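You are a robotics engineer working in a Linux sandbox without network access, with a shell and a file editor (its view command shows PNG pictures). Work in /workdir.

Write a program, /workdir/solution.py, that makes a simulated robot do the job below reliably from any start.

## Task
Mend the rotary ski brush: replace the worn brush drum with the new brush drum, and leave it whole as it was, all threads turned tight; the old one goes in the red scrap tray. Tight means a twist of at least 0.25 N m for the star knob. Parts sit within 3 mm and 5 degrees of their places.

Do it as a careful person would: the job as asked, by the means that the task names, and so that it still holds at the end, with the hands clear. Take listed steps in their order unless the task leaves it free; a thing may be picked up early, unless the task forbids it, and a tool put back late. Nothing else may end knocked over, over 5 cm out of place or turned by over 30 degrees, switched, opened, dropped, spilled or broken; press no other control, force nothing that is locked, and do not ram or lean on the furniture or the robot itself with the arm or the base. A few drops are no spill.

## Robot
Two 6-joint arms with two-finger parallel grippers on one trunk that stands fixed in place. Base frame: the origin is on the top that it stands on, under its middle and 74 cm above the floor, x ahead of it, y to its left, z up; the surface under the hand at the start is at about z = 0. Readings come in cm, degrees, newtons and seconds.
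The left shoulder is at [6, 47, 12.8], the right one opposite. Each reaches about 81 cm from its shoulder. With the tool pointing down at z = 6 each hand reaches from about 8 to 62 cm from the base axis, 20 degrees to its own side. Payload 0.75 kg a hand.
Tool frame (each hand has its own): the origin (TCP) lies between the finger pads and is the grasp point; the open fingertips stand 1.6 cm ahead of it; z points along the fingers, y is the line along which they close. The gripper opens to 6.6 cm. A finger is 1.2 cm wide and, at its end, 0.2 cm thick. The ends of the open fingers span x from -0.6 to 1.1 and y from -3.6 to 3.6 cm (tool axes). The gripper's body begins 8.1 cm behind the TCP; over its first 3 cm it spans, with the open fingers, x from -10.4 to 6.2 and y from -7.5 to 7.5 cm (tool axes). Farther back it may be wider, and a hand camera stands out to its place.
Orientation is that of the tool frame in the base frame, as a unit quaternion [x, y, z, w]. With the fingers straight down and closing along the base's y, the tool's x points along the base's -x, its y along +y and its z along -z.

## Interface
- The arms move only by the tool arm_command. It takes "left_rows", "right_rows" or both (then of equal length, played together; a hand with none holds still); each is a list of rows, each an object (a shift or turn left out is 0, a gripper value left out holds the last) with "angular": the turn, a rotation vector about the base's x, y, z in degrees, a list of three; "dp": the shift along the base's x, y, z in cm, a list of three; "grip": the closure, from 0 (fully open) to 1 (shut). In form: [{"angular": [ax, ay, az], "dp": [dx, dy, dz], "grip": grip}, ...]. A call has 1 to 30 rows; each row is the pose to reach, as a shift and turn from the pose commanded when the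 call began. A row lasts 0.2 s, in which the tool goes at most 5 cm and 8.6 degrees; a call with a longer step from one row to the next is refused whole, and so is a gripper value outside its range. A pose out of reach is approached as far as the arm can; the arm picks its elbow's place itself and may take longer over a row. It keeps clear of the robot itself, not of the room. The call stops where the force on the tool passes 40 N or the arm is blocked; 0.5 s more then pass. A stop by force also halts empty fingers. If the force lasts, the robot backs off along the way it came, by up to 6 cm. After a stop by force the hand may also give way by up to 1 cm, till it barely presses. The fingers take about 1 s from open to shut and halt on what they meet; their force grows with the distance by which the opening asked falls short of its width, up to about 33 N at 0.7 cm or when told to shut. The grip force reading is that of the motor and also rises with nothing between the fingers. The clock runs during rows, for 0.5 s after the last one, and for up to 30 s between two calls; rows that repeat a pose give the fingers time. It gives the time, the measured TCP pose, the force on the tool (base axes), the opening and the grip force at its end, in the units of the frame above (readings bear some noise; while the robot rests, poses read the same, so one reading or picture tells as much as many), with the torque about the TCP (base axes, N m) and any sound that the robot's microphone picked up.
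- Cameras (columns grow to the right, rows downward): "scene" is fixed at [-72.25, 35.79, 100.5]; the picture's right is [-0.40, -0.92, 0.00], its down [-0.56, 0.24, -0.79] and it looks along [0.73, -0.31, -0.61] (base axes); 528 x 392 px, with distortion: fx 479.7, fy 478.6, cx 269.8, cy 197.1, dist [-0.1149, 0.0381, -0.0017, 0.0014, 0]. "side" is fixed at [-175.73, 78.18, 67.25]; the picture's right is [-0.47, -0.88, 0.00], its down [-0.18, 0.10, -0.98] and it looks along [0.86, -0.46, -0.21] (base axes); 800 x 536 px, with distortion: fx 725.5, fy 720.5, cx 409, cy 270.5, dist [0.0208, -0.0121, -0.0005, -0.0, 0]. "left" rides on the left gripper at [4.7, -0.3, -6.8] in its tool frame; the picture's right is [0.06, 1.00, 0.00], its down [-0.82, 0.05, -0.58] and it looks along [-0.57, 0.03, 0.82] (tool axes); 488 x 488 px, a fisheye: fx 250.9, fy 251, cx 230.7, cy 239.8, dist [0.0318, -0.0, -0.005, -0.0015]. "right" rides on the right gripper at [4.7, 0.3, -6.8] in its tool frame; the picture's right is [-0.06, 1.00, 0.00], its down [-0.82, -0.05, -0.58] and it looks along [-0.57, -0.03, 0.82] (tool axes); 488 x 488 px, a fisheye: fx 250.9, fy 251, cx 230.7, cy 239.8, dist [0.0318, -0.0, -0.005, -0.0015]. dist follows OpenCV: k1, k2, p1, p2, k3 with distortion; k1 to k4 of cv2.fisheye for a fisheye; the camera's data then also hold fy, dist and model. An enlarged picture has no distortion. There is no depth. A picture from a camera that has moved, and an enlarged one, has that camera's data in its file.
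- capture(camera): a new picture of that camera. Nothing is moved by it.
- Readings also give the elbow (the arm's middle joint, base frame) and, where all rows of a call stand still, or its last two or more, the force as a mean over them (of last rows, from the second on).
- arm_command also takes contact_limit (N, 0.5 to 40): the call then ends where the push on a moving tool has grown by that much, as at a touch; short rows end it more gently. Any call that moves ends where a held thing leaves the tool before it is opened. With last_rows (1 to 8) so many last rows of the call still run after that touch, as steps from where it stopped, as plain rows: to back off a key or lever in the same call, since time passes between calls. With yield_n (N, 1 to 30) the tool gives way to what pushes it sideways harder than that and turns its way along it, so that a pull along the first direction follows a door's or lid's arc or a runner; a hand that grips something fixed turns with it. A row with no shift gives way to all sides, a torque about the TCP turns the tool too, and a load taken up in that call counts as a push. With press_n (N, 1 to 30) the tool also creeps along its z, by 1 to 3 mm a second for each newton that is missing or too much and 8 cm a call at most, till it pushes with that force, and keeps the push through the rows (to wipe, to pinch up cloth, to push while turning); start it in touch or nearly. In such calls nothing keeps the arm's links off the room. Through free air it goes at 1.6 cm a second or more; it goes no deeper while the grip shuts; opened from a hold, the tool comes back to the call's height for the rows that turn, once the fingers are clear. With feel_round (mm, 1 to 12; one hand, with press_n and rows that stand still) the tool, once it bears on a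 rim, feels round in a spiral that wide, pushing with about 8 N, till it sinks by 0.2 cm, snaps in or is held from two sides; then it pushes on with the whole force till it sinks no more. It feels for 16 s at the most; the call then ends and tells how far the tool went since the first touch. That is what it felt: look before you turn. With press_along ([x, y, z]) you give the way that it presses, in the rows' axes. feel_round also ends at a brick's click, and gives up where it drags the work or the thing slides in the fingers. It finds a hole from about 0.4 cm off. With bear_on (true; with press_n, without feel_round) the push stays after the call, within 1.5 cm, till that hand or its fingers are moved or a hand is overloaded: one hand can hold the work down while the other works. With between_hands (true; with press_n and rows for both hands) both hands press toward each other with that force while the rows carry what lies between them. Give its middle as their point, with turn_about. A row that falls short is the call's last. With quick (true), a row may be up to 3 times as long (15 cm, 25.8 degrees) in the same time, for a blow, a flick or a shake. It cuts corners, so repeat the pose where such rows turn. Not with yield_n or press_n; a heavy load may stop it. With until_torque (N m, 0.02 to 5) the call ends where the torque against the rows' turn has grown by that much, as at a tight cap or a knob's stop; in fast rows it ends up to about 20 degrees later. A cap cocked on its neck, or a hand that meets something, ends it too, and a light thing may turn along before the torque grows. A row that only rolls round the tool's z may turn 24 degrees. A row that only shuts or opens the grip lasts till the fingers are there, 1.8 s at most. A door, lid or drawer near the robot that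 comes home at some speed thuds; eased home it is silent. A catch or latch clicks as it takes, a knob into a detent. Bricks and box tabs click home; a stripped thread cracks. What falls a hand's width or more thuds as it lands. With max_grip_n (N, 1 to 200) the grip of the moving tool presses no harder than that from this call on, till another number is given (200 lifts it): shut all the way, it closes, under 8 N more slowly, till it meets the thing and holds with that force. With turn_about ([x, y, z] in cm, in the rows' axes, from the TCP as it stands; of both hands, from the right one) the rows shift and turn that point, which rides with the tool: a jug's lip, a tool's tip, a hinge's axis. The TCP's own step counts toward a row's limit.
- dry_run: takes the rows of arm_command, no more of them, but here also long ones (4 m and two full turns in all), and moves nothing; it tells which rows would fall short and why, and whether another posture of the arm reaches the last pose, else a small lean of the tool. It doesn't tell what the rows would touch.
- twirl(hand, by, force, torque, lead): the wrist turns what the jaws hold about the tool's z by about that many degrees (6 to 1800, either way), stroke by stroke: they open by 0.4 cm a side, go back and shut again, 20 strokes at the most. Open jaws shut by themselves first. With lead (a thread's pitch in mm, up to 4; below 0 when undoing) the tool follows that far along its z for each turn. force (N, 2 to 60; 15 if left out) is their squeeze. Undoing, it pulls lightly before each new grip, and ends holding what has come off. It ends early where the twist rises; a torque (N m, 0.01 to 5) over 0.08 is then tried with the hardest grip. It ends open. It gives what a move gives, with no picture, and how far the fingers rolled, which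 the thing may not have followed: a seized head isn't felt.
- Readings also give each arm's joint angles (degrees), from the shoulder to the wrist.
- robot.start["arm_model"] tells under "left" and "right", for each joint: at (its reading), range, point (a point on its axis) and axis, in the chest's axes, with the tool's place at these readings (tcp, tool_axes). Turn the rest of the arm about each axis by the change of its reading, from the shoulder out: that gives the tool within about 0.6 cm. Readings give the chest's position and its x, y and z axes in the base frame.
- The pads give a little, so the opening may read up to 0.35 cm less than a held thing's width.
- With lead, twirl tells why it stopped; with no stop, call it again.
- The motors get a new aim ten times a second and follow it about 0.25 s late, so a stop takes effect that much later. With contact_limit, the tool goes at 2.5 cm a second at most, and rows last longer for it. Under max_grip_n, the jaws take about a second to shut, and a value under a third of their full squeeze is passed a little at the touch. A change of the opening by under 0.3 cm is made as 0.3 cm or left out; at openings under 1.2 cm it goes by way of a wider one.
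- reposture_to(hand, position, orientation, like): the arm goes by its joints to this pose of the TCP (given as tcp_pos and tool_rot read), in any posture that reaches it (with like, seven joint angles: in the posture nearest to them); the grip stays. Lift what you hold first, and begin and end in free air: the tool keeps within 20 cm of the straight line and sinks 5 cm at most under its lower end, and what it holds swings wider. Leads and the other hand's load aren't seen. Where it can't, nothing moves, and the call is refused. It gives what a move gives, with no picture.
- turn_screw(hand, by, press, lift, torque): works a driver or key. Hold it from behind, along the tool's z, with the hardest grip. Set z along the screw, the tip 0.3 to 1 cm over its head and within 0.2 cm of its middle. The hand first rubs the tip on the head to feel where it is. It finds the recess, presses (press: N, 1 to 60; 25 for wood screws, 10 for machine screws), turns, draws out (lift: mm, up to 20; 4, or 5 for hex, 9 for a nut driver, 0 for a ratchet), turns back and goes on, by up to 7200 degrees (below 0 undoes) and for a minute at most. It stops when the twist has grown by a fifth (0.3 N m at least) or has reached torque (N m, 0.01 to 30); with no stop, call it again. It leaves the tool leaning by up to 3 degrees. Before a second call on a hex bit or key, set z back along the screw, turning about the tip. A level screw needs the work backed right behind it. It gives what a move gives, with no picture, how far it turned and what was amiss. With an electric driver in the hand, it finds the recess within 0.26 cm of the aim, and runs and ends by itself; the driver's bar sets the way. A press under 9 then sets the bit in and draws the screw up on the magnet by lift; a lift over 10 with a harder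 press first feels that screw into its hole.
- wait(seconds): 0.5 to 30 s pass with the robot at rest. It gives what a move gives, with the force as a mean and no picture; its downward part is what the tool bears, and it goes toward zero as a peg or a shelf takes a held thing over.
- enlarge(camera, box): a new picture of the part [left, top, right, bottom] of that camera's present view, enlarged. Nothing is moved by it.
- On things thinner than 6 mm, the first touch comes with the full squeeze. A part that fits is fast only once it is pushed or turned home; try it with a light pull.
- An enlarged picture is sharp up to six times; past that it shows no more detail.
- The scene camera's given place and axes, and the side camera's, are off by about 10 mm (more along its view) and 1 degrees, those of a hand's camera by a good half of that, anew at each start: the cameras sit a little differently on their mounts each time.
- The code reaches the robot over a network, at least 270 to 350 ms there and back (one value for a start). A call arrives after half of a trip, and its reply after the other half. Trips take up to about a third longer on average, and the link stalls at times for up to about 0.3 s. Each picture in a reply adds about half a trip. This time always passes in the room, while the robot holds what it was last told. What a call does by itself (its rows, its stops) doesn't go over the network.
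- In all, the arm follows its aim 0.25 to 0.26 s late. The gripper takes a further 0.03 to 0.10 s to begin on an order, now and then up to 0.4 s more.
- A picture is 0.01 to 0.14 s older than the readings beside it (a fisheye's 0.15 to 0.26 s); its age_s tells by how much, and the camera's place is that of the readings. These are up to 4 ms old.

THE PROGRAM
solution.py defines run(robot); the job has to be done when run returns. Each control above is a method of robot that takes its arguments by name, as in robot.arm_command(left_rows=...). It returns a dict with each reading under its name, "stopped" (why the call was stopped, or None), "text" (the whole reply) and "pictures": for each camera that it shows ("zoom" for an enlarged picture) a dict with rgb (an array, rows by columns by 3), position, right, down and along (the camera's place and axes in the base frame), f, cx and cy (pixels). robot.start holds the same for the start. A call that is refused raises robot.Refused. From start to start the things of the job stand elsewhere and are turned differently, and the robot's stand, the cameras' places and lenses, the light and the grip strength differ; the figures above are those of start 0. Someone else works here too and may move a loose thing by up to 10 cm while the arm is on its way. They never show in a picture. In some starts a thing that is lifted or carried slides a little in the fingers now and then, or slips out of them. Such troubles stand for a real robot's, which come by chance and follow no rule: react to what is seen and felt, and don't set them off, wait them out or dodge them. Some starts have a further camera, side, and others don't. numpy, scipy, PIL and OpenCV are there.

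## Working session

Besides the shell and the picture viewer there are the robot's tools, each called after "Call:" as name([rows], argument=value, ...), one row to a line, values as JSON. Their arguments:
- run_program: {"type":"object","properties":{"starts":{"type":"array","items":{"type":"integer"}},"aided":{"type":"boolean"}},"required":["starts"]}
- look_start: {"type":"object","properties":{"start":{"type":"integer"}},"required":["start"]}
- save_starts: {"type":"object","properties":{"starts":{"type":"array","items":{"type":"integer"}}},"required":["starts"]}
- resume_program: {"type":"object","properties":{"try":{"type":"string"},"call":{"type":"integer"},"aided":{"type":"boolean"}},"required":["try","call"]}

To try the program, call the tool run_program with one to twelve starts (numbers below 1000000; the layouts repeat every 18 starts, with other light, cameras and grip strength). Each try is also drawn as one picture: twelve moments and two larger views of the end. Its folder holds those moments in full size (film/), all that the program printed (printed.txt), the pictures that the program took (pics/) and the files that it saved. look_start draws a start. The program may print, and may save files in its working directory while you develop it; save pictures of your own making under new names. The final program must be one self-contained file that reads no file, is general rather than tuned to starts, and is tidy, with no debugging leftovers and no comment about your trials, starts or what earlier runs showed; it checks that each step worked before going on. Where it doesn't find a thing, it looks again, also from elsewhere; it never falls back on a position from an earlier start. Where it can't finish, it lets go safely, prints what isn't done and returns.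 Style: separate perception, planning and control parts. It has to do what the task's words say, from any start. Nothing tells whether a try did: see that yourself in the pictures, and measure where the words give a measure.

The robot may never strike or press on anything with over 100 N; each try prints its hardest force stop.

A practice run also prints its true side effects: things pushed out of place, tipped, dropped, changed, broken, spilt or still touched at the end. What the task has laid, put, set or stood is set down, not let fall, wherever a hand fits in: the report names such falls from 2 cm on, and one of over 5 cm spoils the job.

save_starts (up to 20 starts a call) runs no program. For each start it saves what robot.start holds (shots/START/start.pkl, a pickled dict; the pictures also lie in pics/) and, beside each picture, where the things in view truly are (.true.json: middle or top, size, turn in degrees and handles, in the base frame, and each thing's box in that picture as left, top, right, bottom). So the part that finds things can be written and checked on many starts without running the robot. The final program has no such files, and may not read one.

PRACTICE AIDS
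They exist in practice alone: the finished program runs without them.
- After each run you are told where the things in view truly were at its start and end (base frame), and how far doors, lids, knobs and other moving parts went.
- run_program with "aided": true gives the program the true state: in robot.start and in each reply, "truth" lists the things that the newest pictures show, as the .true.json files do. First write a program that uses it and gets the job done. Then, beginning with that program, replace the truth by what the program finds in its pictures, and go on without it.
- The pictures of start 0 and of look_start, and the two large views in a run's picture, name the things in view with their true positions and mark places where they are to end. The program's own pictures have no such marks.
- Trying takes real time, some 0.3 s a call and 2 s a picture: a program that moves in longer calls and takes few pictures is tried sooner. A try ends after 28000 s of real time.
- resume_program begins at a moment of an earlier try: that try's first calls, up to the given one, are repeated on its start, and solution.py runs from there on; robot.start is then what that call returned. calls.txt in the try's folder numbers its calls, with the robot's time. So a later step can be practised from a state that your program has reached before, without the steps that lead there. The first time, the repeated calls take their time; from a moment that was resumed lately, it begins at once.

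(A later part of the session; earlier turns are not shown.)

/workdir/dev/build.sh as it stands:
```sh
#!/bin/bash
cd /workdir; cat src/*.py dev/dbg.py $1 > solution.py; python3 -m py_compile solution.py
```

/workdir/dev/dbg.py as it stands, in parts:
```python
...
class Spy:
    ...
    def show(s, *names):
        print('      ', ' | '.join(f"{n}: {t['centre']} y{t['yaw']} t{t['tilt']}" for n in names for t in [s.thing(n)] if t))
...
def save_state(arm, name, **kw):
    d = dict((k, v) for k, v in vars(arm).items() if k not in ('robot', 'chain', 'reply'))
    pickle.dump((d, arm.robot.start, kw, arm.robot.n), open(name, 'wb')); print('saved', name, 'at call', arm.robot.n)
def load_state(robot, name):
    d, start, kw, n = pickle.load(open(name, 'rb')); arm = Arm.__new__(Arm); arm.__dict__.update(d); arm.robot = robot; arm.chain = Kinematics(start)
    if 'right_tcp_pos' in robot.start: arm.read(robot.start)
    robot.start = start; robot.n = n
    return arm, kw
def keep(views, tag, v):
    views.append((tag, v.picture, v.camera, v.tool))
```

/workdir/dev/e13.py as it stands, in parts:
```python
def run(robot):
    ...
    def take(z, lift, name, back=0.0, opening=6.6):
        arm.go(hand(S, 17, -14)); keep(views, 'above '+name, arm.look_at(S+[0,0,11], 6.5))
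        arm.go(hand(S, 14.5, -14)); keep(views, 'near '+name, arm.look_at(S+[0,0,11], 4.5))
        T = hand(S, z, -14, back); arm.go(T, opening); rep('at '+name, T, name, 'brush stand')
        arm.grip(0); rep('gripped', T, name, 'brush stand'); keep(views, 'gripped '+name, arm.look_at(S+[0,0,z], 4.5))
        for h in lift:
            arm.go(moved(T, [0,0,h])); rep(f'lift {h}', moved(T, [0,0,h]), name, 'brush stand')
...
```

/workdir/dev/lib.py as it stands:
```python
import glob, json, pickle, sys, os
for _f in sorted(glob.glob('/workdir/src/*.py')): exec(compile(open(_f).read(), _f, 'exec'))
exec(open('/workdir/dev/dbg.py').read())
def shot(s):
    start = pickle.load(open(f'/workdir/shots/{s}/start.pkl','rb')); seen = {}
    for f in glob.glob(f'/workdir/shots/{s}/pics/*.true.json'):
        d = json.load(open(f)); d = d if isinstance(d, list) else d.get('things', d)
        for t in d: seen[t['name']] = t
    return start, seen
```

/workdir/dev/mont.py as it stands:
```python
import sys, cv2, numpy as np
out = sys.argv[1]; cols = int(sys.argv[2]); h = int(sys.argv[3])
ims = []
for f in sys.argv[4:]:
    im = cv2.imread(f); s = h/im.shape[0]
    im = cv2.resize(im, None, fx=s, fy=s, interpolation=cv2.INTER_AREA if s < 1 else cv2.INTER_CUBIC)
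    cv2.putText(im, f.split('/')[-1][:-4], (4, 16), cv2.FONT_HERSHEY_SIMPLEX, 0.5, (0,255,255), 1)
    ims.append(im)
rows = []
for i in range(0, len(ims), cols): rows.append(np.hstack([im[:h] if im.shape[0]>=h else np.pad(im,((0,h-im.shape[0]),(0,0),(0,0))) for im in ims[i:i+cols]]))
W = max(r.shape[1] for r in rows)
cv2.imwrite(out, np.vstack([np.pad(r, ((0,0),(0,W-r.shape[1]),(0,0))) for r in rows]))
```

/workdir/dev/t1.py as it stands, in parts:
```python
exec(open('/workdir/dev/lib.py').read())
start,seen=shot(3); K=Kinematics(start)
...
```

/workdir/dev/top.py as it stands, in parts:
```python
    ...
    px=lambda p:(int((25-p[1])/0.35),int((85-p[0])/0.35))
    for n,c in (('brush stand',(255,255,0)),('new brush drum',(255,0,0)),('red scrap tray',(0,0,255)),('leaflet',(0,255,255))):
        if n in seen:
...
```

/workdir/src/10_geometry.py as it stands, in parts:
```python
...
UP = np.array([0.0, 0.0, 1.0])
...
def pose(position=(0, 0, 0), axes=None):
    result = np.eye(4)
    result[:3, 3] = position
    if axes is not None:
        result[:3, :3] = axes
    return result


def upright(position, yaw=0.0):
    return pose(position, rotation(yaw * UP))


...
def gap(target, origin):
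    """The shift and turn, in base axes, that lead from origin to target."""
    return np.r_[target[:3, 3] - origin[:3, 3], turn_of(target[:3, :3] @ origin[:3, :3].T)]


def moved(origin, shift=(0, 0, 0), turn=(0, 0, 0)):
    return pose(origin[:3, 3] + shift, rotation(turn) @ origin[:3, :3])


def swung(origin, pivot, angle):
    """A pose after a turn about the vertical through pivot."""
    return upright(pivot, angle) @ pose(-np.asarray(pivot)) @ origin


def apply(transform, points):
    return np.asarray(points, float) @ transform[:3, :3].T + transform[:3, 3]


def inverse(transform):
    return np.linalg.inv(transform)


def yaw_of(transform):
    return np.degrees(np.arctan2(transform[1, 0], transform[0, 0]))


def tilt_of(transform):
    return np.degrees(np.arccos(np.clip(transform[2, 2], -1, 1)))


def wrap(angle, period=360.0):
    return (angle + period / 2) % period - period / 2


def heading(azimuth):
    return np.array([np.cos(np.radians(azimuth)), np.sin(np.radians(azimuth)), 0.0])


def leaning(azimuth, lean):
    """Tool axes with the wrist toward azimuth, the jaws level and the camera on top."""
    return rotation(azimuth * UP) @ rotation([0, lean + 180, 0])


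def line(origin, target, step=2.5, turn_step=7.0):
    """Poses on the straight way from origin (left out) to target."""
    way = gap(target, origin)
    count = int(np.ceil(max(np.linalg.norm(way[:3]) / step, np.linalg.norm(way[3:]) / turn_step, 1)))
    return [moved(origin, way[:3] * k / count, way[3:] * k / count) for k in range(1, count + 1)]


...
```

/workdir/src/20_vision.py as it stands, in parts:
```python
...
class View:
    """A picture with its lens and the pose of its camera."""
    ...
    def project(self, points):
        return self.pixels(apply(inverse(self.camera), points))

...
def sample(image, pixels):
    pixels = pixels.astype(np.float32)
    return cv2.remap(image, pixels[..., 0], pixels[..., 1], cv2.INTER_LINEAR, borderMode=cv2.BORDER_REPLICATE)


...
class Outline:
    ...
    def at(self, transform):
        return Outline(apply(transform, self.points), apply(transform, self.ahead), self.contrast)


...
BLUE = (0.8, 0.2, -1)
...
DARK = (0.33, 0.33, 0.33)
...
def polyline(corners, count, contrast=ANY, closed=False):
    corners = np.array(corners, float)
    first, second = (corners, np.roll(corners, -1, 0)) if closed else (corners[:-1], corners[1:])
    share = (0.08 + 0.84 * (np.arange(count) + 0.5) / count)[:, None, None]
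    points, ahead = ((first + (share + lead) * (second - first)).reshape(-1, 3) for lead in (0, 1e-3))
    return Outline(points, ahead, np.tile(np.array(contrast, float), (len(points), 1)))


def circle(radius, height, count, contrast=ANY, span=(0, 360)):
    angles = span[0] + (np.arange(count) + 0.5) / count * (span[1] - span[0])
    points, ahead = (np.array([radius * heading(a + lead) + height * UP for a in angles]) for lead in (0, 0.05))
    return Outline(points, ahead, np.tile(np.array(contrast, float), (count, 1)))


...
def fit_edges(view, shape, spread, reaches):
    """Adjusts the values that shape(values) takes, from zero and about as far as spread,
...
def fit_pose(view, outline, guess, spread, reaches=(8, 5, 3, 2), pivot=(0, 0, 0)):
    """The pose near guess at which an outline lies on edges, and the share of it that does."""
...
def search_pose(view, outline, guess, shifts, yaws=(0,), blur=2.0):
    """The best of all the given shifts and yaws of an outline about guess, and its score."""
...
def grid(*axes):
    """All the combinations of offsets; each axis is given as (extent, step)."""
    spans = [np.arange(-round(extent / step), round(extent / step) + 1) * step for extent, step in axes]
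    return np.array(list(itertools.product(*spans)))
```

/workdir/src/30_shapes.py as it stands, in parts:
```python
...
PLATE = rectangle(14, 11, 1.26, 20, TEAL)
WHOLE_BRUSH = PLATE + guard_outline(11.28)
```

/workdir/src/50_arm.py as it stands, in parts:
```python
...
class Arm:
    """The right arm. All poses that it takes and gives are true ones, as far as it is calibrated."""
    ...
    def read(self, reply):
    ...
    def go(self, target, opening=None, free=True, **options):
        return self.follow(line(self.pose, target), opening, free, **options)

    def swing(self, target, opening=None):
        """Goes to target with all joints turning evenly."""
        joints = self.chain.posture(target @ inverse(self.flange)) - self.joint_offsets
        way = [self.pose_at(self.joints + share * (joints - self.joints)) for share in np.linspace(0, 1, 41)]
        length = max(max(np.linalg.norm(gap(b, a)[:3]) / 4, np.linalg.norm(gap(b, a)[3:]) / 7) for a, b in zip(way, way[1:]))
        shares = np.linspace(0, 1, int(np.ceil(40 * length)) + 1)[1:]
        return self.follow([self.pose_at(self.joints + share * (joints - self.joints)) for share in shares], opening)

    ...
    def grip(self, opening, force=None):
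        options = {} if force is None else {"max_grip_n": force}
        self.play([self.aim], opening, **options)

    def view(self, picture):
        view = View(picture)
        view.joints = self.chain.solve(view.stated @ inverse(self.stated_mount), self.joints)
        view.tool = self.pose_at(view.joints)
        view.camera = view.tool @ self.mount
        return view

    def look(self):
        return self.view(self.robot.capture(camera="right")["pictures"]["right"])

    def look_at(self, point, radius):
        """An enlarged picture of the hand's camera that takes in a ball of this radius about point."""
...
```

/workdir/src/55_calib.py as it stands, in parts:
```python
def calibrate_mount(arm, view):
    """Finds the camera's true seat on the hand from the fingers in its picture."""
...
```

View /workdir/tmp/m.png

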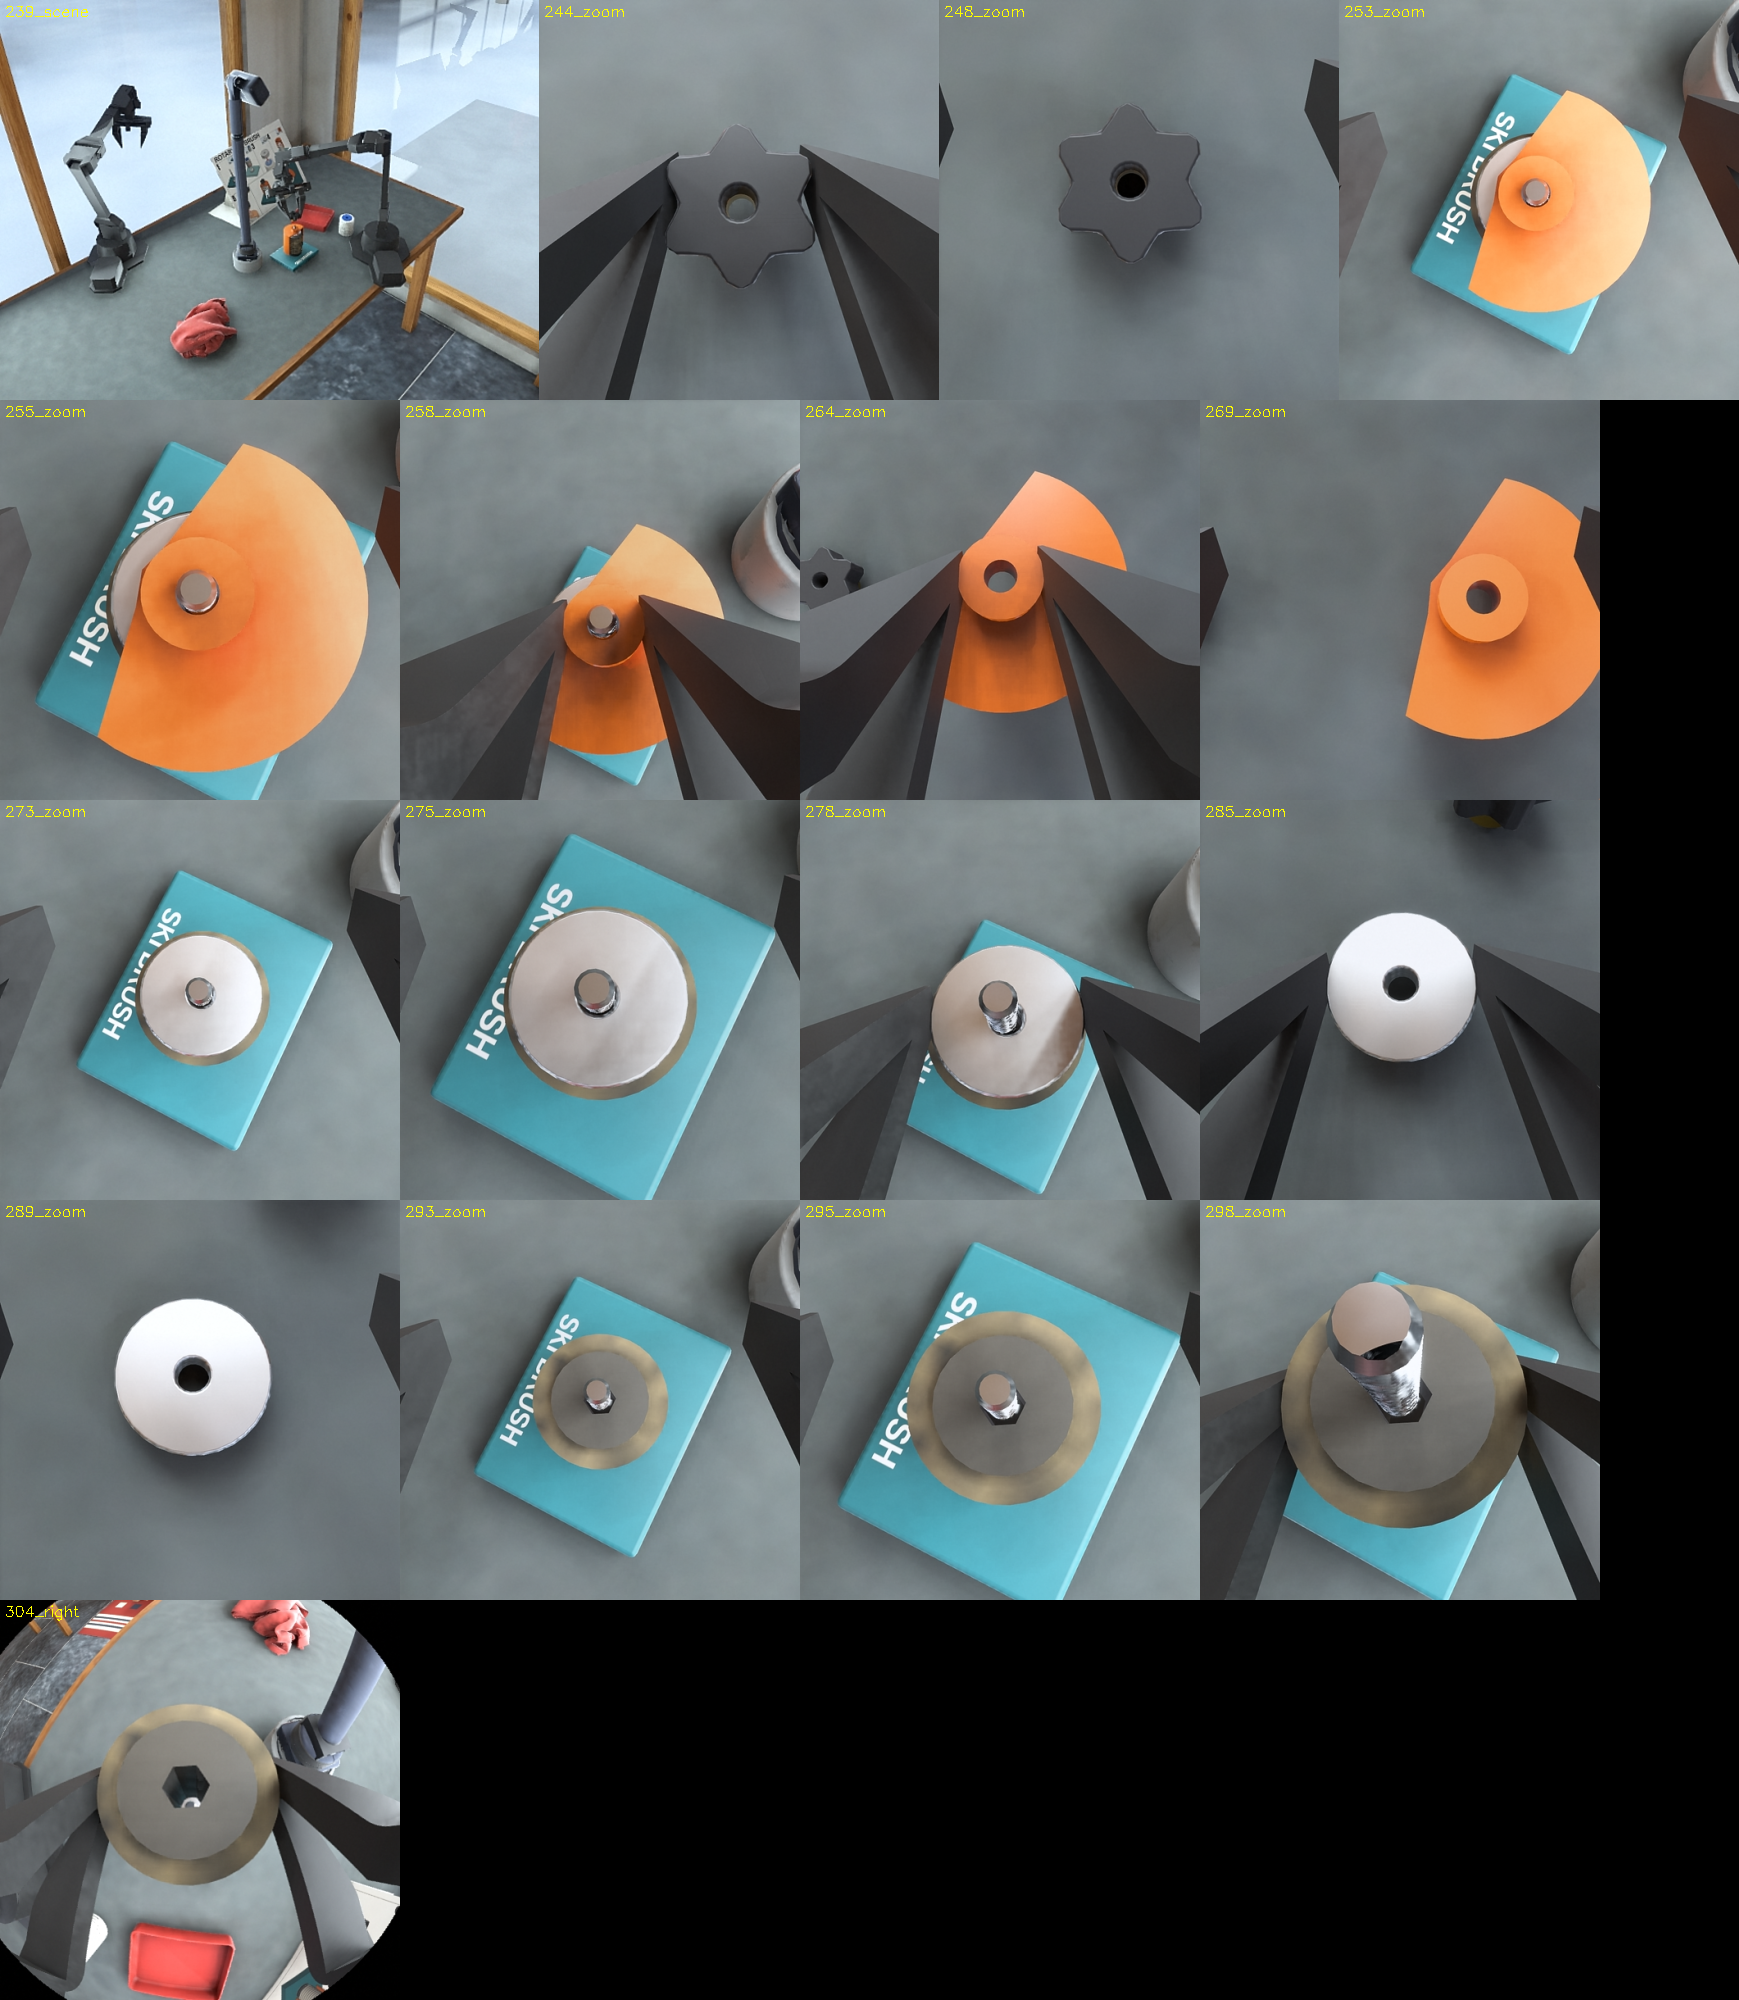

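```bash
cd /workdir
tail -1 runs/016_start3/calls.txt; cat > dev/t2.py <<'E'
exec(open('/workdir/dev/lib.py').read())
V={t:View(p,c) for t,p,c,tool in pickle.load(open('runs/016_start3/views.pkl','rb'))}
TOOL={t:tool for t,p,c,tool in pickle.load(open('runs/016_start3/views.pkl','rb'))}
stand=pickle.load(open('runs/016_start3/state.pkl','rb'))[2]['stand']
def unroll(v, centre, z, rmax, name):
    a=np.radians(np.arange(0,360,0.5)); r=np.arange(0,rmax,0.01)
    P=np.stack([np.outer(r,np.cos(a)),np.outer(r,np.sin(a)),np.full((len(r),len(a)),z)],-1)
    im=sample(v.rgb[:,:,::-1],v.project(apply(centre,P)))
    im=np.ascontiguousarray(im)
    for k in np.arange(0,rmax,0.2): cv2.putText(im,f'{k:.1f}',(0,int(k*100)+4),0,0.35,(0,255,0)); im[int(round(k*100)),22:30]=(0,255,0)
    cv2.putText(im,name,(300,12),0,0.4,(0,255,255)); return im
def top(v, centre, z, ext, name, n=400):
    g=np.linspace(-ext,ext,n); P=np.stack([*np.meshgrid(g,-g),np.full((n,n),z)],-1)
    im=np.ascontiguousarray(sample(v.rgb[:,:,::-1],v.project(apply(centre,P))))
    step=0.5 if ext>1.5 else 0.1
    for k in np.arange(-round(ext/step),round(ext/step)+1)*step:
        u=int(round((k+ext)/2/ext*(n-1))); cv2.line(im,(u,n//2-3),(u,n//2+3),(0,255,0)); cv2.line(im,(n//2-3,u),(n//2+3,u),(0,255,0))
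    cv2.putText(im,f'{name} z{z} +-{ext}',(3,12),0,0.4,(0,255,255)); return im
tiles=[]
for tag,rings in (('near dust guard',((1.2,12.4),(0.45,12.4),(0.3,13.2))),('near clamp disc',((2.2,11.0),(0.45,11.0),(0.3,13.2))),('near worn brush drum',((2.7,9.8),(1.9,9.8),(0.3,13.2)))):
    v=V[tag]
    sh=WHOLE_BRUSH if 'guard' in tag else PLATE+circle(rings[0][0],rings[0][1],60)
    T,q=fit_pose(v,sh,stand,(1,1,1,1,1,3),(12,8,5,3,2),(0,0,10)); print(tag,q,gap(T,stand))
    for r,z in rings:
        val,q=fit_edges(v,lambda p: circle(r+p[2],z,60).at(T@pose([p[0],p[1],0])),(0.1,0.1,0.2),(6,4,3,2)); print('  ',z,'r',round(r+val[2],3),val[:2],q)
    tiles.append(top(v,T,{'near dust guard':11.28}.get(tag,rings[0][1]),4.2,tag))
    tiles.append(top(v,T,rings[0][1],1.0,tag))
v=V['bare']; tiles.append(top(v,pose(TOOL['bare'][:3,3],stand[:3,:3]),1.55,1.0,'bare'))
v=V['parked dust guard']; 
cv2.imwrite('tmp/m.png',np.vstack([np.hstack(tiles[:4]),np.hstack(tiles[4:]+[tiles[0]*0])]))
E
python3 dev/t2.py
```

```text
259 472.4 s capture
near dust guard 0.7253521126760564 [ 0.04 -0.08 -0.02 -0.13 -0.16 -0.37]
   12.4 r 1.181 [0.02 0.01] 0.9333333333333333
   12.4 r 0.445 [-0.01 -0.02] 0.85
   13.2 r 0.293 [0.02 0.02] 0.95
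near clamp disc 0.6928571428571428 [ 0.05 -0.05 -0.01 -0.08 -0.5  -0.4 ]
   11.0 r 2.168 [0.02 0.02] 0.6333333333333333
   11.0 r 0.492 [-0.02 -0.01] 0.6166666666666667
   13.2 r 0.328 [0.05 0.03] 0.7833333333333333
near worn brush drum 0.6571428571428571 [ 0.03 -0.07 -0.01  0.16 -0.54 -0.35]
   9.8 r 2.698 [ 0. -0.] 0.4166666666666667
   9.8 r 1.866 [0.03 0.09] 1.0
   13.2 r 0.293 [0.04 0.14] 0.9666666666666667
```

View /workdir/tmp/m.png

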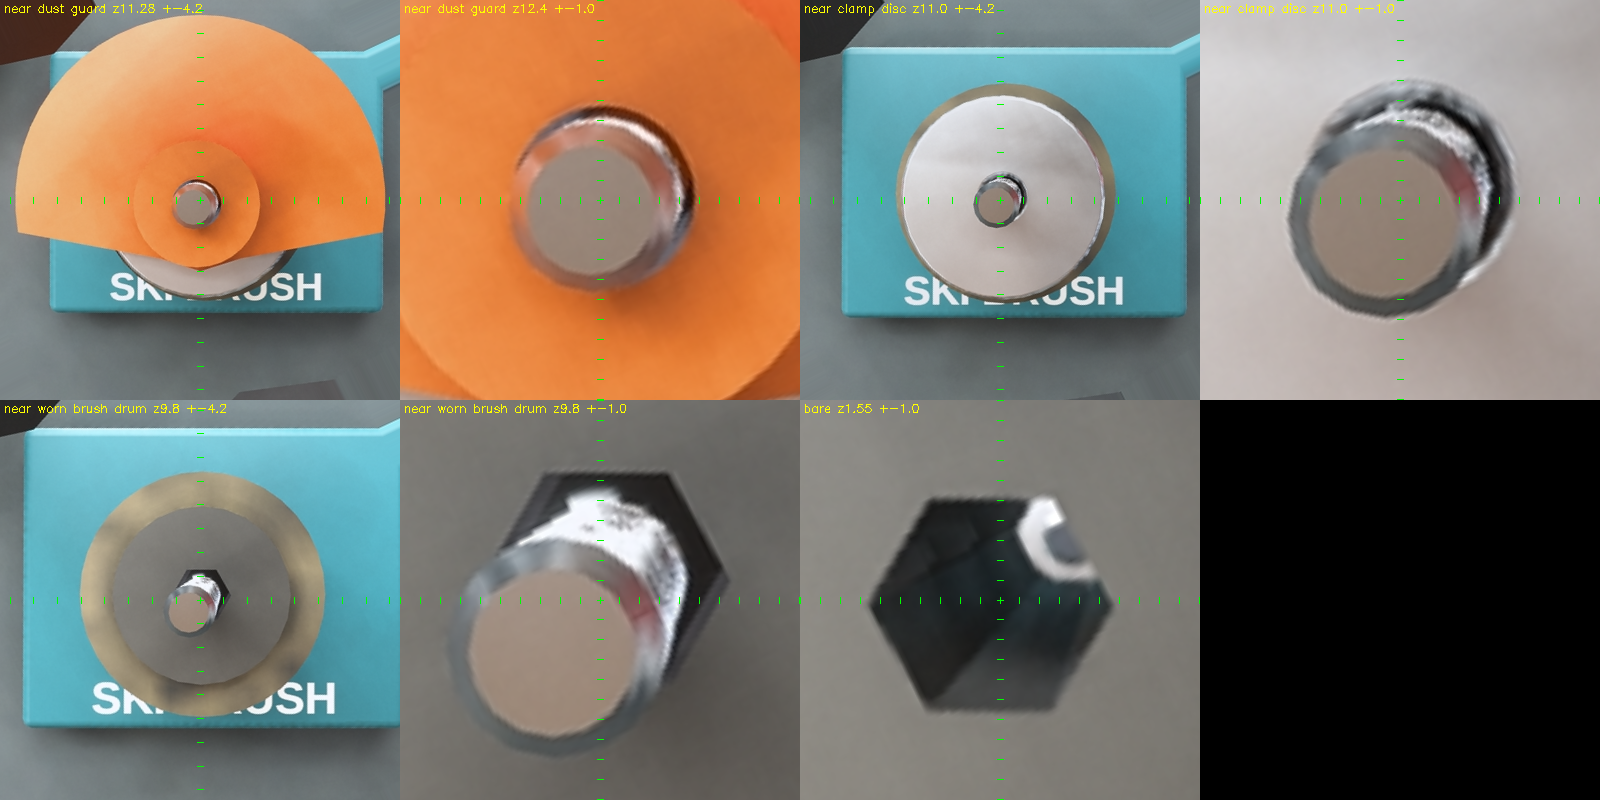

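```bash
cd /workdir
cat > dev/e14.py <<'E'
HEX = lambda r, z, c: polyline([r*heading(60*k)+z*UP for k in range(6)], 5, c, closed=True)
DRUM = circle(1.87, 7, 48, BLUE) + HEX(0.62, 7, DARK)
def run(robot):
    robot = Spy(robot); arm, kw = load_state(robot, '/workdir/runs/016_start3/state.pkl'); stand = kw['stand']
    arm.grip(0); views = []
    S = stand[:3,3].copy(); y0 = yaw_of(stand); L = 42
    cal = lambda p: swung(pose(np.r_[p[:2], 0]), [6,-47,0], 1.6)[:3,3]
    def rep(tag, tgt, *names):
        print(tag, 'err', gap(arm.pose, tgt), 'F', arm.force, 'w', arm.opening, 't', arm.reply['t']); robot.show(*names)
    def hand(axis, z, az, back=0.0): return pose(np.r_[axis[:2], z] + back*heading(az), leaning(az, L))
    tray = cal([24.4,-24.6]); name = 'worn brush drum'
    arm.go(hand(tray, 21, -14)); arm.go(hand(tray, 7, -14)); arm.go(hand(tray, 5.8, -14), free=False); rep('down', hand(tray, 5.9, -14), name)
    arm.grip(6.6); arm.go(hand(tray, 18, -14)); rep('left', hand(tray, 18, -14), name)
    arm.go(hand(S+[9,-3,0], 16, -14)); keep(views, 'side', arm.look_at(S+[0,0,9], 6))
    arm.go(hand(S, 19, -14)); v = arm.look_at(S+[0,0,11], 6); keep(views, 'bare', v); keep(views, 'bare zoom', arm.look_at(S+[0,0,13], 2))
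    stand, q = fit_pose(v, PLATE+circle(0.3, 13.2, 30)+circle(0.4, 13.1, 30), stand, (1,1,.1,.2,.2,3), (12,8,5,3,2), (0,0,13)); print('stand', q, stand[:3,3], yaw_of(stand))
    S = apply(stand, [0,0,13.2]); y0 = yaw_of(stand)
    D = cal([16.2,-36.3]); name = 'new brush drum'
    arm.swing(hand(D, 19, 21)); arm.go(hand(D, 11, 21)); v = arm.look_at(D+[0,0,7], 4); keep(views, 'new', v)
    g, sc = search_pose(v, DRUM, upright(D), grid((1.5,.1),(1.5,.1),(0,1)), np.arange(0,60,6), blur=2.5)
    drum, q = fit_pose(v, DRUM, g, (1,1,.3,.1,.1,10), (8,5,3,2), (0,0,7)); print('drum', sc, q, drum[:3,3], yaw_of(drum))
    az = 21 + wrap(-14 + yaw_of(drum) - y0 - 21, 60); D = drum[:3,3]
    arm.go(hand(D, 8, az)); T = hand(D, 5.5, az); arm.go(T); rep('at', T, name); arm.grip(0); rep('gripped', T, name)
    held = inverse(arm.pose) @ upright(np.r_[D[:2], 0], yaw_of(drum))
    arm.go(hand(D, 21, az)); arm.swing(hand(S, 20.5, -14))
    v = arm.look_at(arm.pose[:3,3]+[0,0,1.5], 3.2); keep(views, 'held', v)
    T, q = fit_pose(v, DRUM, v.tool @ held, (.5,.5,.3,.1,.1,5), (12,8,5,3,2), (0,0,7)); print('held', q, gap(T, v.tool@held), T[:3,3], yaw_of(T), tilt_of(T))
    held = inverse(v.tool) @ T
    goal = upright(np.r_[S[:2], 13.2], yaw_of(T) + wrap(y0 - yaw_of(T), 60))
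    arm.go(moved(goal, [0,0,.6]) @ inverse(held)); rep('over', goal @ inverse(held), name, 'brush stand')
    keep(views, 'bore', arm.look_at(arm.pose[:3,3]+[0,0,1.5], 1.2))
    save_state(arm, 'state.pkl', stand=stand, held=held, goal=goal)
    pickle.dump(views, open('views.pkl', 'wb'))
    for z in (-0.4, -1, -2, -3, -3.5, -4, -4.5, -5, -7, -9, -10.4):
        T = moved(goal, [0,0,z]) @ inverse(held); arm.go(T, free=False); rep(f'z {13.2+z:.1f}', T, name, 'brush stand')
        if arm.pose[2,3] - T[2,3] > 0.5: break
    arm.look_at(arm.pose[:3,3]+[0,0,1.5], 3.2)
E
dev/build.sh dev/e14.py
```

```text
(no output)
```

Call:
resume_program(try="016_start3", call=259, aided=true)

```text
start 3: the program ran to its end; ended at 519 s after 34 calls; force stops 0; side effects: sb drum is still touched; picture: runs/017_start3/film.png
truly, at the start (base frame, cm): new brush drum middle [16.2, -36.3, 3.5], turned 112.0 degrees; clamp disc middle [3.5, -16.3, 10.4], turned -45.0 degrees; dust guard middle [4.4, -15.4, 7.8], turned -45.0 degrees; star knob middle [3.5, -16.3, 13.5], turned -45.0 degrees; worn brush drum middle [3.5, -16.3, 6.3], turned -45.0 degrees; scrap top [24.4, -24.6, 0.4], turned 66.0 degrees; red scrap tray middle [24.4, -24.6, 1.5], turned 66.0 degrees; leaflet middle [41.3, -4.0, 13.3], turned -38.0 degrees; brush stand middle [3.5, -16.3, 6.6], turned -45.0 degrees
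truly, at the end (base frame, cm): new brush drum middle [3.4, -16.3, 6.4], turned 76.0 degrees; clamp disc middle [31.4, -54.9, 0.6], turned -129.0 degrees; dust guard middle [50.9, -51.2, 4.6], turned -117.0 degrees; star knob middle [36.4, -48.3, 1.2], turned -152.0 degrees; worn brush drum middle [24.5, -24.4, 3.9], turned -44.0 degrees; scrap top [24.4, -24.6, 0.4], turned 66.0 degrees; brush stand middle [3.3, -16.3, 6.6], turned -43.0 degrees; red scrap tray middle [24.4, -24.6, 1.5], turned 66.0 degrees; leaflet middle [41.3, -4.0, 13.3], turned -38.0 degrees
9  0.67  0.54 -0.22] F [ 0.7 -0.5  2.7] w 6.6 t 496.5
       new brush drum: [16.2, -36.3, 3.5] y112.0 t0
gripped err [-0.21  0.02  0.14  0.59  0.61  0.04] F [-0.6  0.5  3.5] w 5.17 t 498.6
       new brush drum: [16.2, -36.2, 3.5] y112.0 t0
held 0.9487179487179487 [ 0.04  0.1   0.01 -0.   -0.01  0.15] [  2.98 -16.35  14.21] 16.65547206380411 1.961576932524736
over err [ 0.29  0.1   0.34 -0.39 -1.17 -0.26] F [-0.3  2.2  1.7] w 5.16 t 505.1
       new brush drum: [3.7, -16.2, 17.2] y76.0 t1 | brush stand: [3.3, -16.3, 6.6] y-43.0 t0
saved state.pkl at call 185
z 12.8 err [ 0.15  0.11 -0.2  -0.81 -0.42 -0.27] F [-0.7 -1.3  2.6] w 5.16 t 506.9
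       new brush drum: [3.5, -16.2, 16.2] y76.0 t1 | brush stand: [3.3, -16.3, 6.6] y-43.0 t0
z 12.2 err [ 0.13  0.07 -0.07 -0.22 -0.58  0.03] F [-0.2  1.8  1.6] w 5.16 t 508.1
       new brush drum: [3.5, -16.3, 15.8] y76.0 t1 | brush stand: [3.3, -16.3, 6.6] y-43.0 t0
z 11.2 err [ 0.13  0.08 -0.15 -0.39 -0.62 -0.32] F [ 0.1 -0.1  2.6] w 5.16 t 509.3
       new brush drum: [3.5, -16.2, 14.7] y76.0 t0 | brush stand: [3.3, -16.3, 6.6] y-43.0 t0
z 10.2 err [ 0.06 -0.12 -0.19 -0.48 -0.44 -0.09] F [-0.3  0.2  1.9] w 5.16 t 510.4
       new brush drum: [3.4, -16.4, 13.6] y76.0 t0 | brush stand: [3.3, -16.3, 6.6] y-43.0 t0
z 9.7 err [ 0.1  -0.04 -0.26 -0.56 -0.4  -0.25] F [0.  0.7 3. ] w 5.16 t 511.5
       new brush drum: [3.5, -16.4, 13.1] y76.0 t0 | brush stand: [3.3, -16.3, 6.6] y-43.0 t0
z 9.2 err [ 0.08  0.03 -0.19 -0.51 -0.28 -0.46] F [-0.6  0.   2.7] w 5.16 t 512.8
       new brush drum: [3.4, -16.3, 12.6] y76.0 t0 | brush stand: [3.3, -16.3, 6.6] y-43.0 t0
z 8.7 err [ 0.06 -0.01 -0.11 -0.57 -0.21 -0.49] F [-0.8  0.2  3.3] w 5.16 t 514.0
       new brush drum: [3.4, -16.3, 12.2] y76.0 t0 | brush stand: [3.3, -16.3, 6.6] y-43.0 t0
z 8.2 err [ 0.05  0.02 -0.1  -0.45 -0.31 -0.27] F [-1.4  1.1  2.6] w 5.16 t 515.1
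       new brush drum: [3.4, -16.3, 11.7] y76.0 t0 | brush stand: [3.3, -16.3, 6.6] y-43.0 t0
z 6.2 err [ 0.05 -0.06  0.09 -0.28 -0.37 -0.49] F [-0.8  2.8  3. ] w 5.16 t 516.2
       new brush drum: [3.4, -16.3, 9.9] y76.0 t0 | brush stand: [3.3, -16.3, 6.6] y-43.0 t0
z 4.2 err [ 0.05 -0.07  0.11 -0.19 -0.4  -0.65] F [-0.9  2.6  3. ] w 5.16 t 517.3
       new brush drum: [3.4, -16.3, 7.9] y76.0 t0 | brush stand: [3.3, -16.3, 6.6] y-43.0 t0
z 2.8 err [ 0.04 -0.07  0.09 -0.27 -0.26 -0.41] F [-1.2  1.6  2.9] w 5.16 t 518.6
       new brush drum: [3.4, -16.3, 6.5] y76.0 t0 | brush stand: [3.3, -16.3, 6.6] y-43.0 t0
```

```bash
cd /workdir; R=$(ls -d runs/* | tail -1); cut -c1-200 $R/printed.txt | head -24; python3 dev/mont.py tmp/m.png 4 400 $R/pics/*zoom.png
```

```text
down err [-0.03 -0.08  0.11  0.56  0.06 -0.25] F [ 0.5 -0.4  1.9] w 5.24 t 479.9
       worn brush drum: [24.5, -24.5, 4.0] y-44.0 t0
left err [ 0.07  0.2  -0.18  0.73  0.39 -0.48] F [ 0.7  0.4 -3.6] w 6.6 t 483.2
       worn brush drum: [24.5, -24.4, 3.9] y-44.0 t0
stand 0.9928571428571429 [  2.47 -16.27   0.01] -43.08088302150711
drum 0.9962471127510071 1.0 [ 15.47 -36.04   0.03] 52.43199885139489
at err [-0.16 -0.01  0.19  0.67  0.54 -0.22] F [ 0.7 -0.5  2.7] w 6.6 t 496.5
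       new brush drum: [16.2, -36.3, 3.5] y112.0 t0
gripped err [-0.21  0.02  0.14  0.59  0.61  0.04] F [-0.6  0.5  3.5] w 5.17 t 498.6
       new brush drum: [16.2, -36.2, 3.5] y112.0 t0
held 0.9487179487179487 [ 0.04  0.1   0.01 -0.   -0.01  0.15] [  2.98 -16.35  14.21] 16.65547206380411 1.961576932524736
over err [ 0.29  0.1   0.34 -0.39 -1.17 -0.26] F [-0.3  2.2  1.7] w 5.16 t 505.1
       new brush drum: [3.7, -16.2, 17.2] y76.0 t1 | brush stand: [3.3, -16.3, 6.6] y-43.0 t0
saved state.pkl at call 185
z 12.8 err [ 0.15  0.11 -0.2  -0.81 -0.42 -0.27] F [-0.7 -1.3  2.6] w 5.16 t 506.9
       new brush drum: [3.5, -16.2, 16.2] y76.0 t1 | brush stand: [3.3, -16.3, 6.6] y-43.0 t0
z 12.2 err [ 0.13  0.07 -0.07 -0.22 -0.58  0.03] F [-0.2  1.8  1.6] w 5.16 t 508.1
       new brush drum: [3.5, -16.3, 15.8] y76.0 t1 | brush stand: [3.3, -16.3, 6.6] y-43.0 t0
z 11.2 err [ 0.13  0.08 -0.15 -0.39 -0.62 -0.32] F [ 0.1 -0.1  2.6] w 5.16 t 509.3
       new brush drum: [3.5, -16.2, 14.7] y76.0 t0 | brush stand: [3.3, -16.3, 6.6] y-43.0 t0
z 10.2 err [ 0.06 -0.12 -0.19 -0.48 -0.44 -0.09] F [-0.3  0.2  1.9] w 5.16 t 510.4
       new brush drum: [3.4, -16.4, 13.6] y76.0 t0 | brush stand: [3.3, -16.3, 6.6] y-43.0 t0
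z 9.7 err [ 0.1  -0.04 -0.26 -0.56 -0.4  -0.25] F [0.  0.7 3. ] w 5.16 t 511.5
       new brush drum: [3.5, -16.4, 13.1] y76.0 t0 | brush stand: [3.3, -16.3, 6.6] y-43.0 t0
```

View /workdir/tmp/m.png

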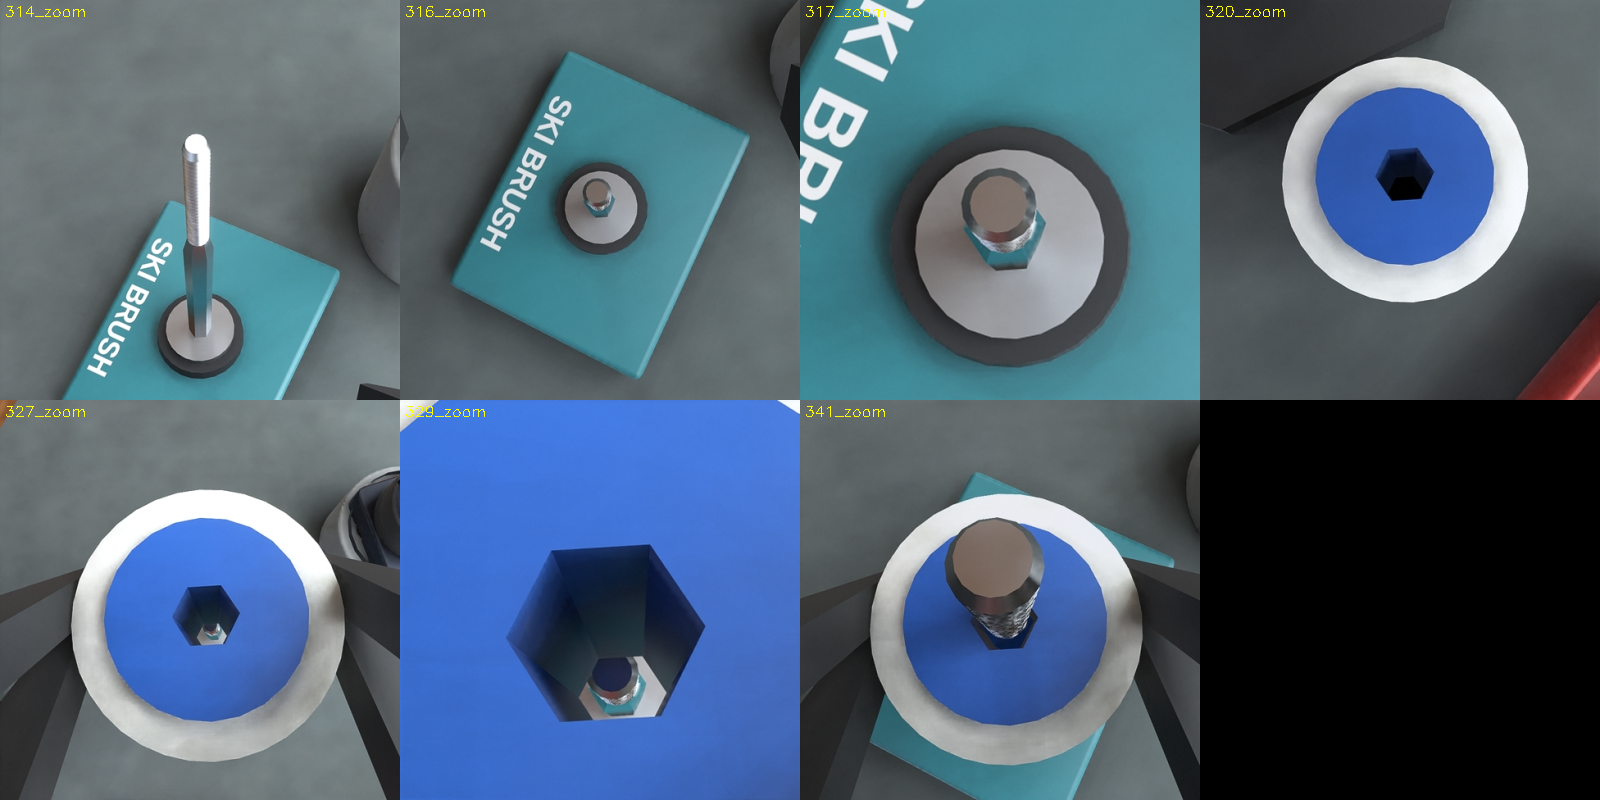

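```bash
cd /workdir
tail -1 runs/017_start3/calls.txt; cat > dev/e15.py <<'E'
def run(robot):
    robot = Spy(robot); arm = Arm(robot); views = []
    print('fingers', calibrate_mount(arm, View(robot.start['pictures']['right'])), gap(arm.mount, arm.stated_mount), arm.pose[:3,3])
    keep(views, 'start', arm.view(robot.start['pictures']['right']))
    for p, az in (((42,-46,32), -60), ((36,-20,32), -60), ((16,-20,32), -20)):
        arm.swing(pose(p, leaning(az, 35)), 0); print(gap(arm.pose, pose(p, leaning(az, 35))), arm.sag)
        keep(views, str(p), arm.look())
    pickle.dump((views, robot.truth), open('views.pkl', 'wb'))
E
dev/build.sh dev/e15.py
```

```text
293 519.0 s enlarge
```

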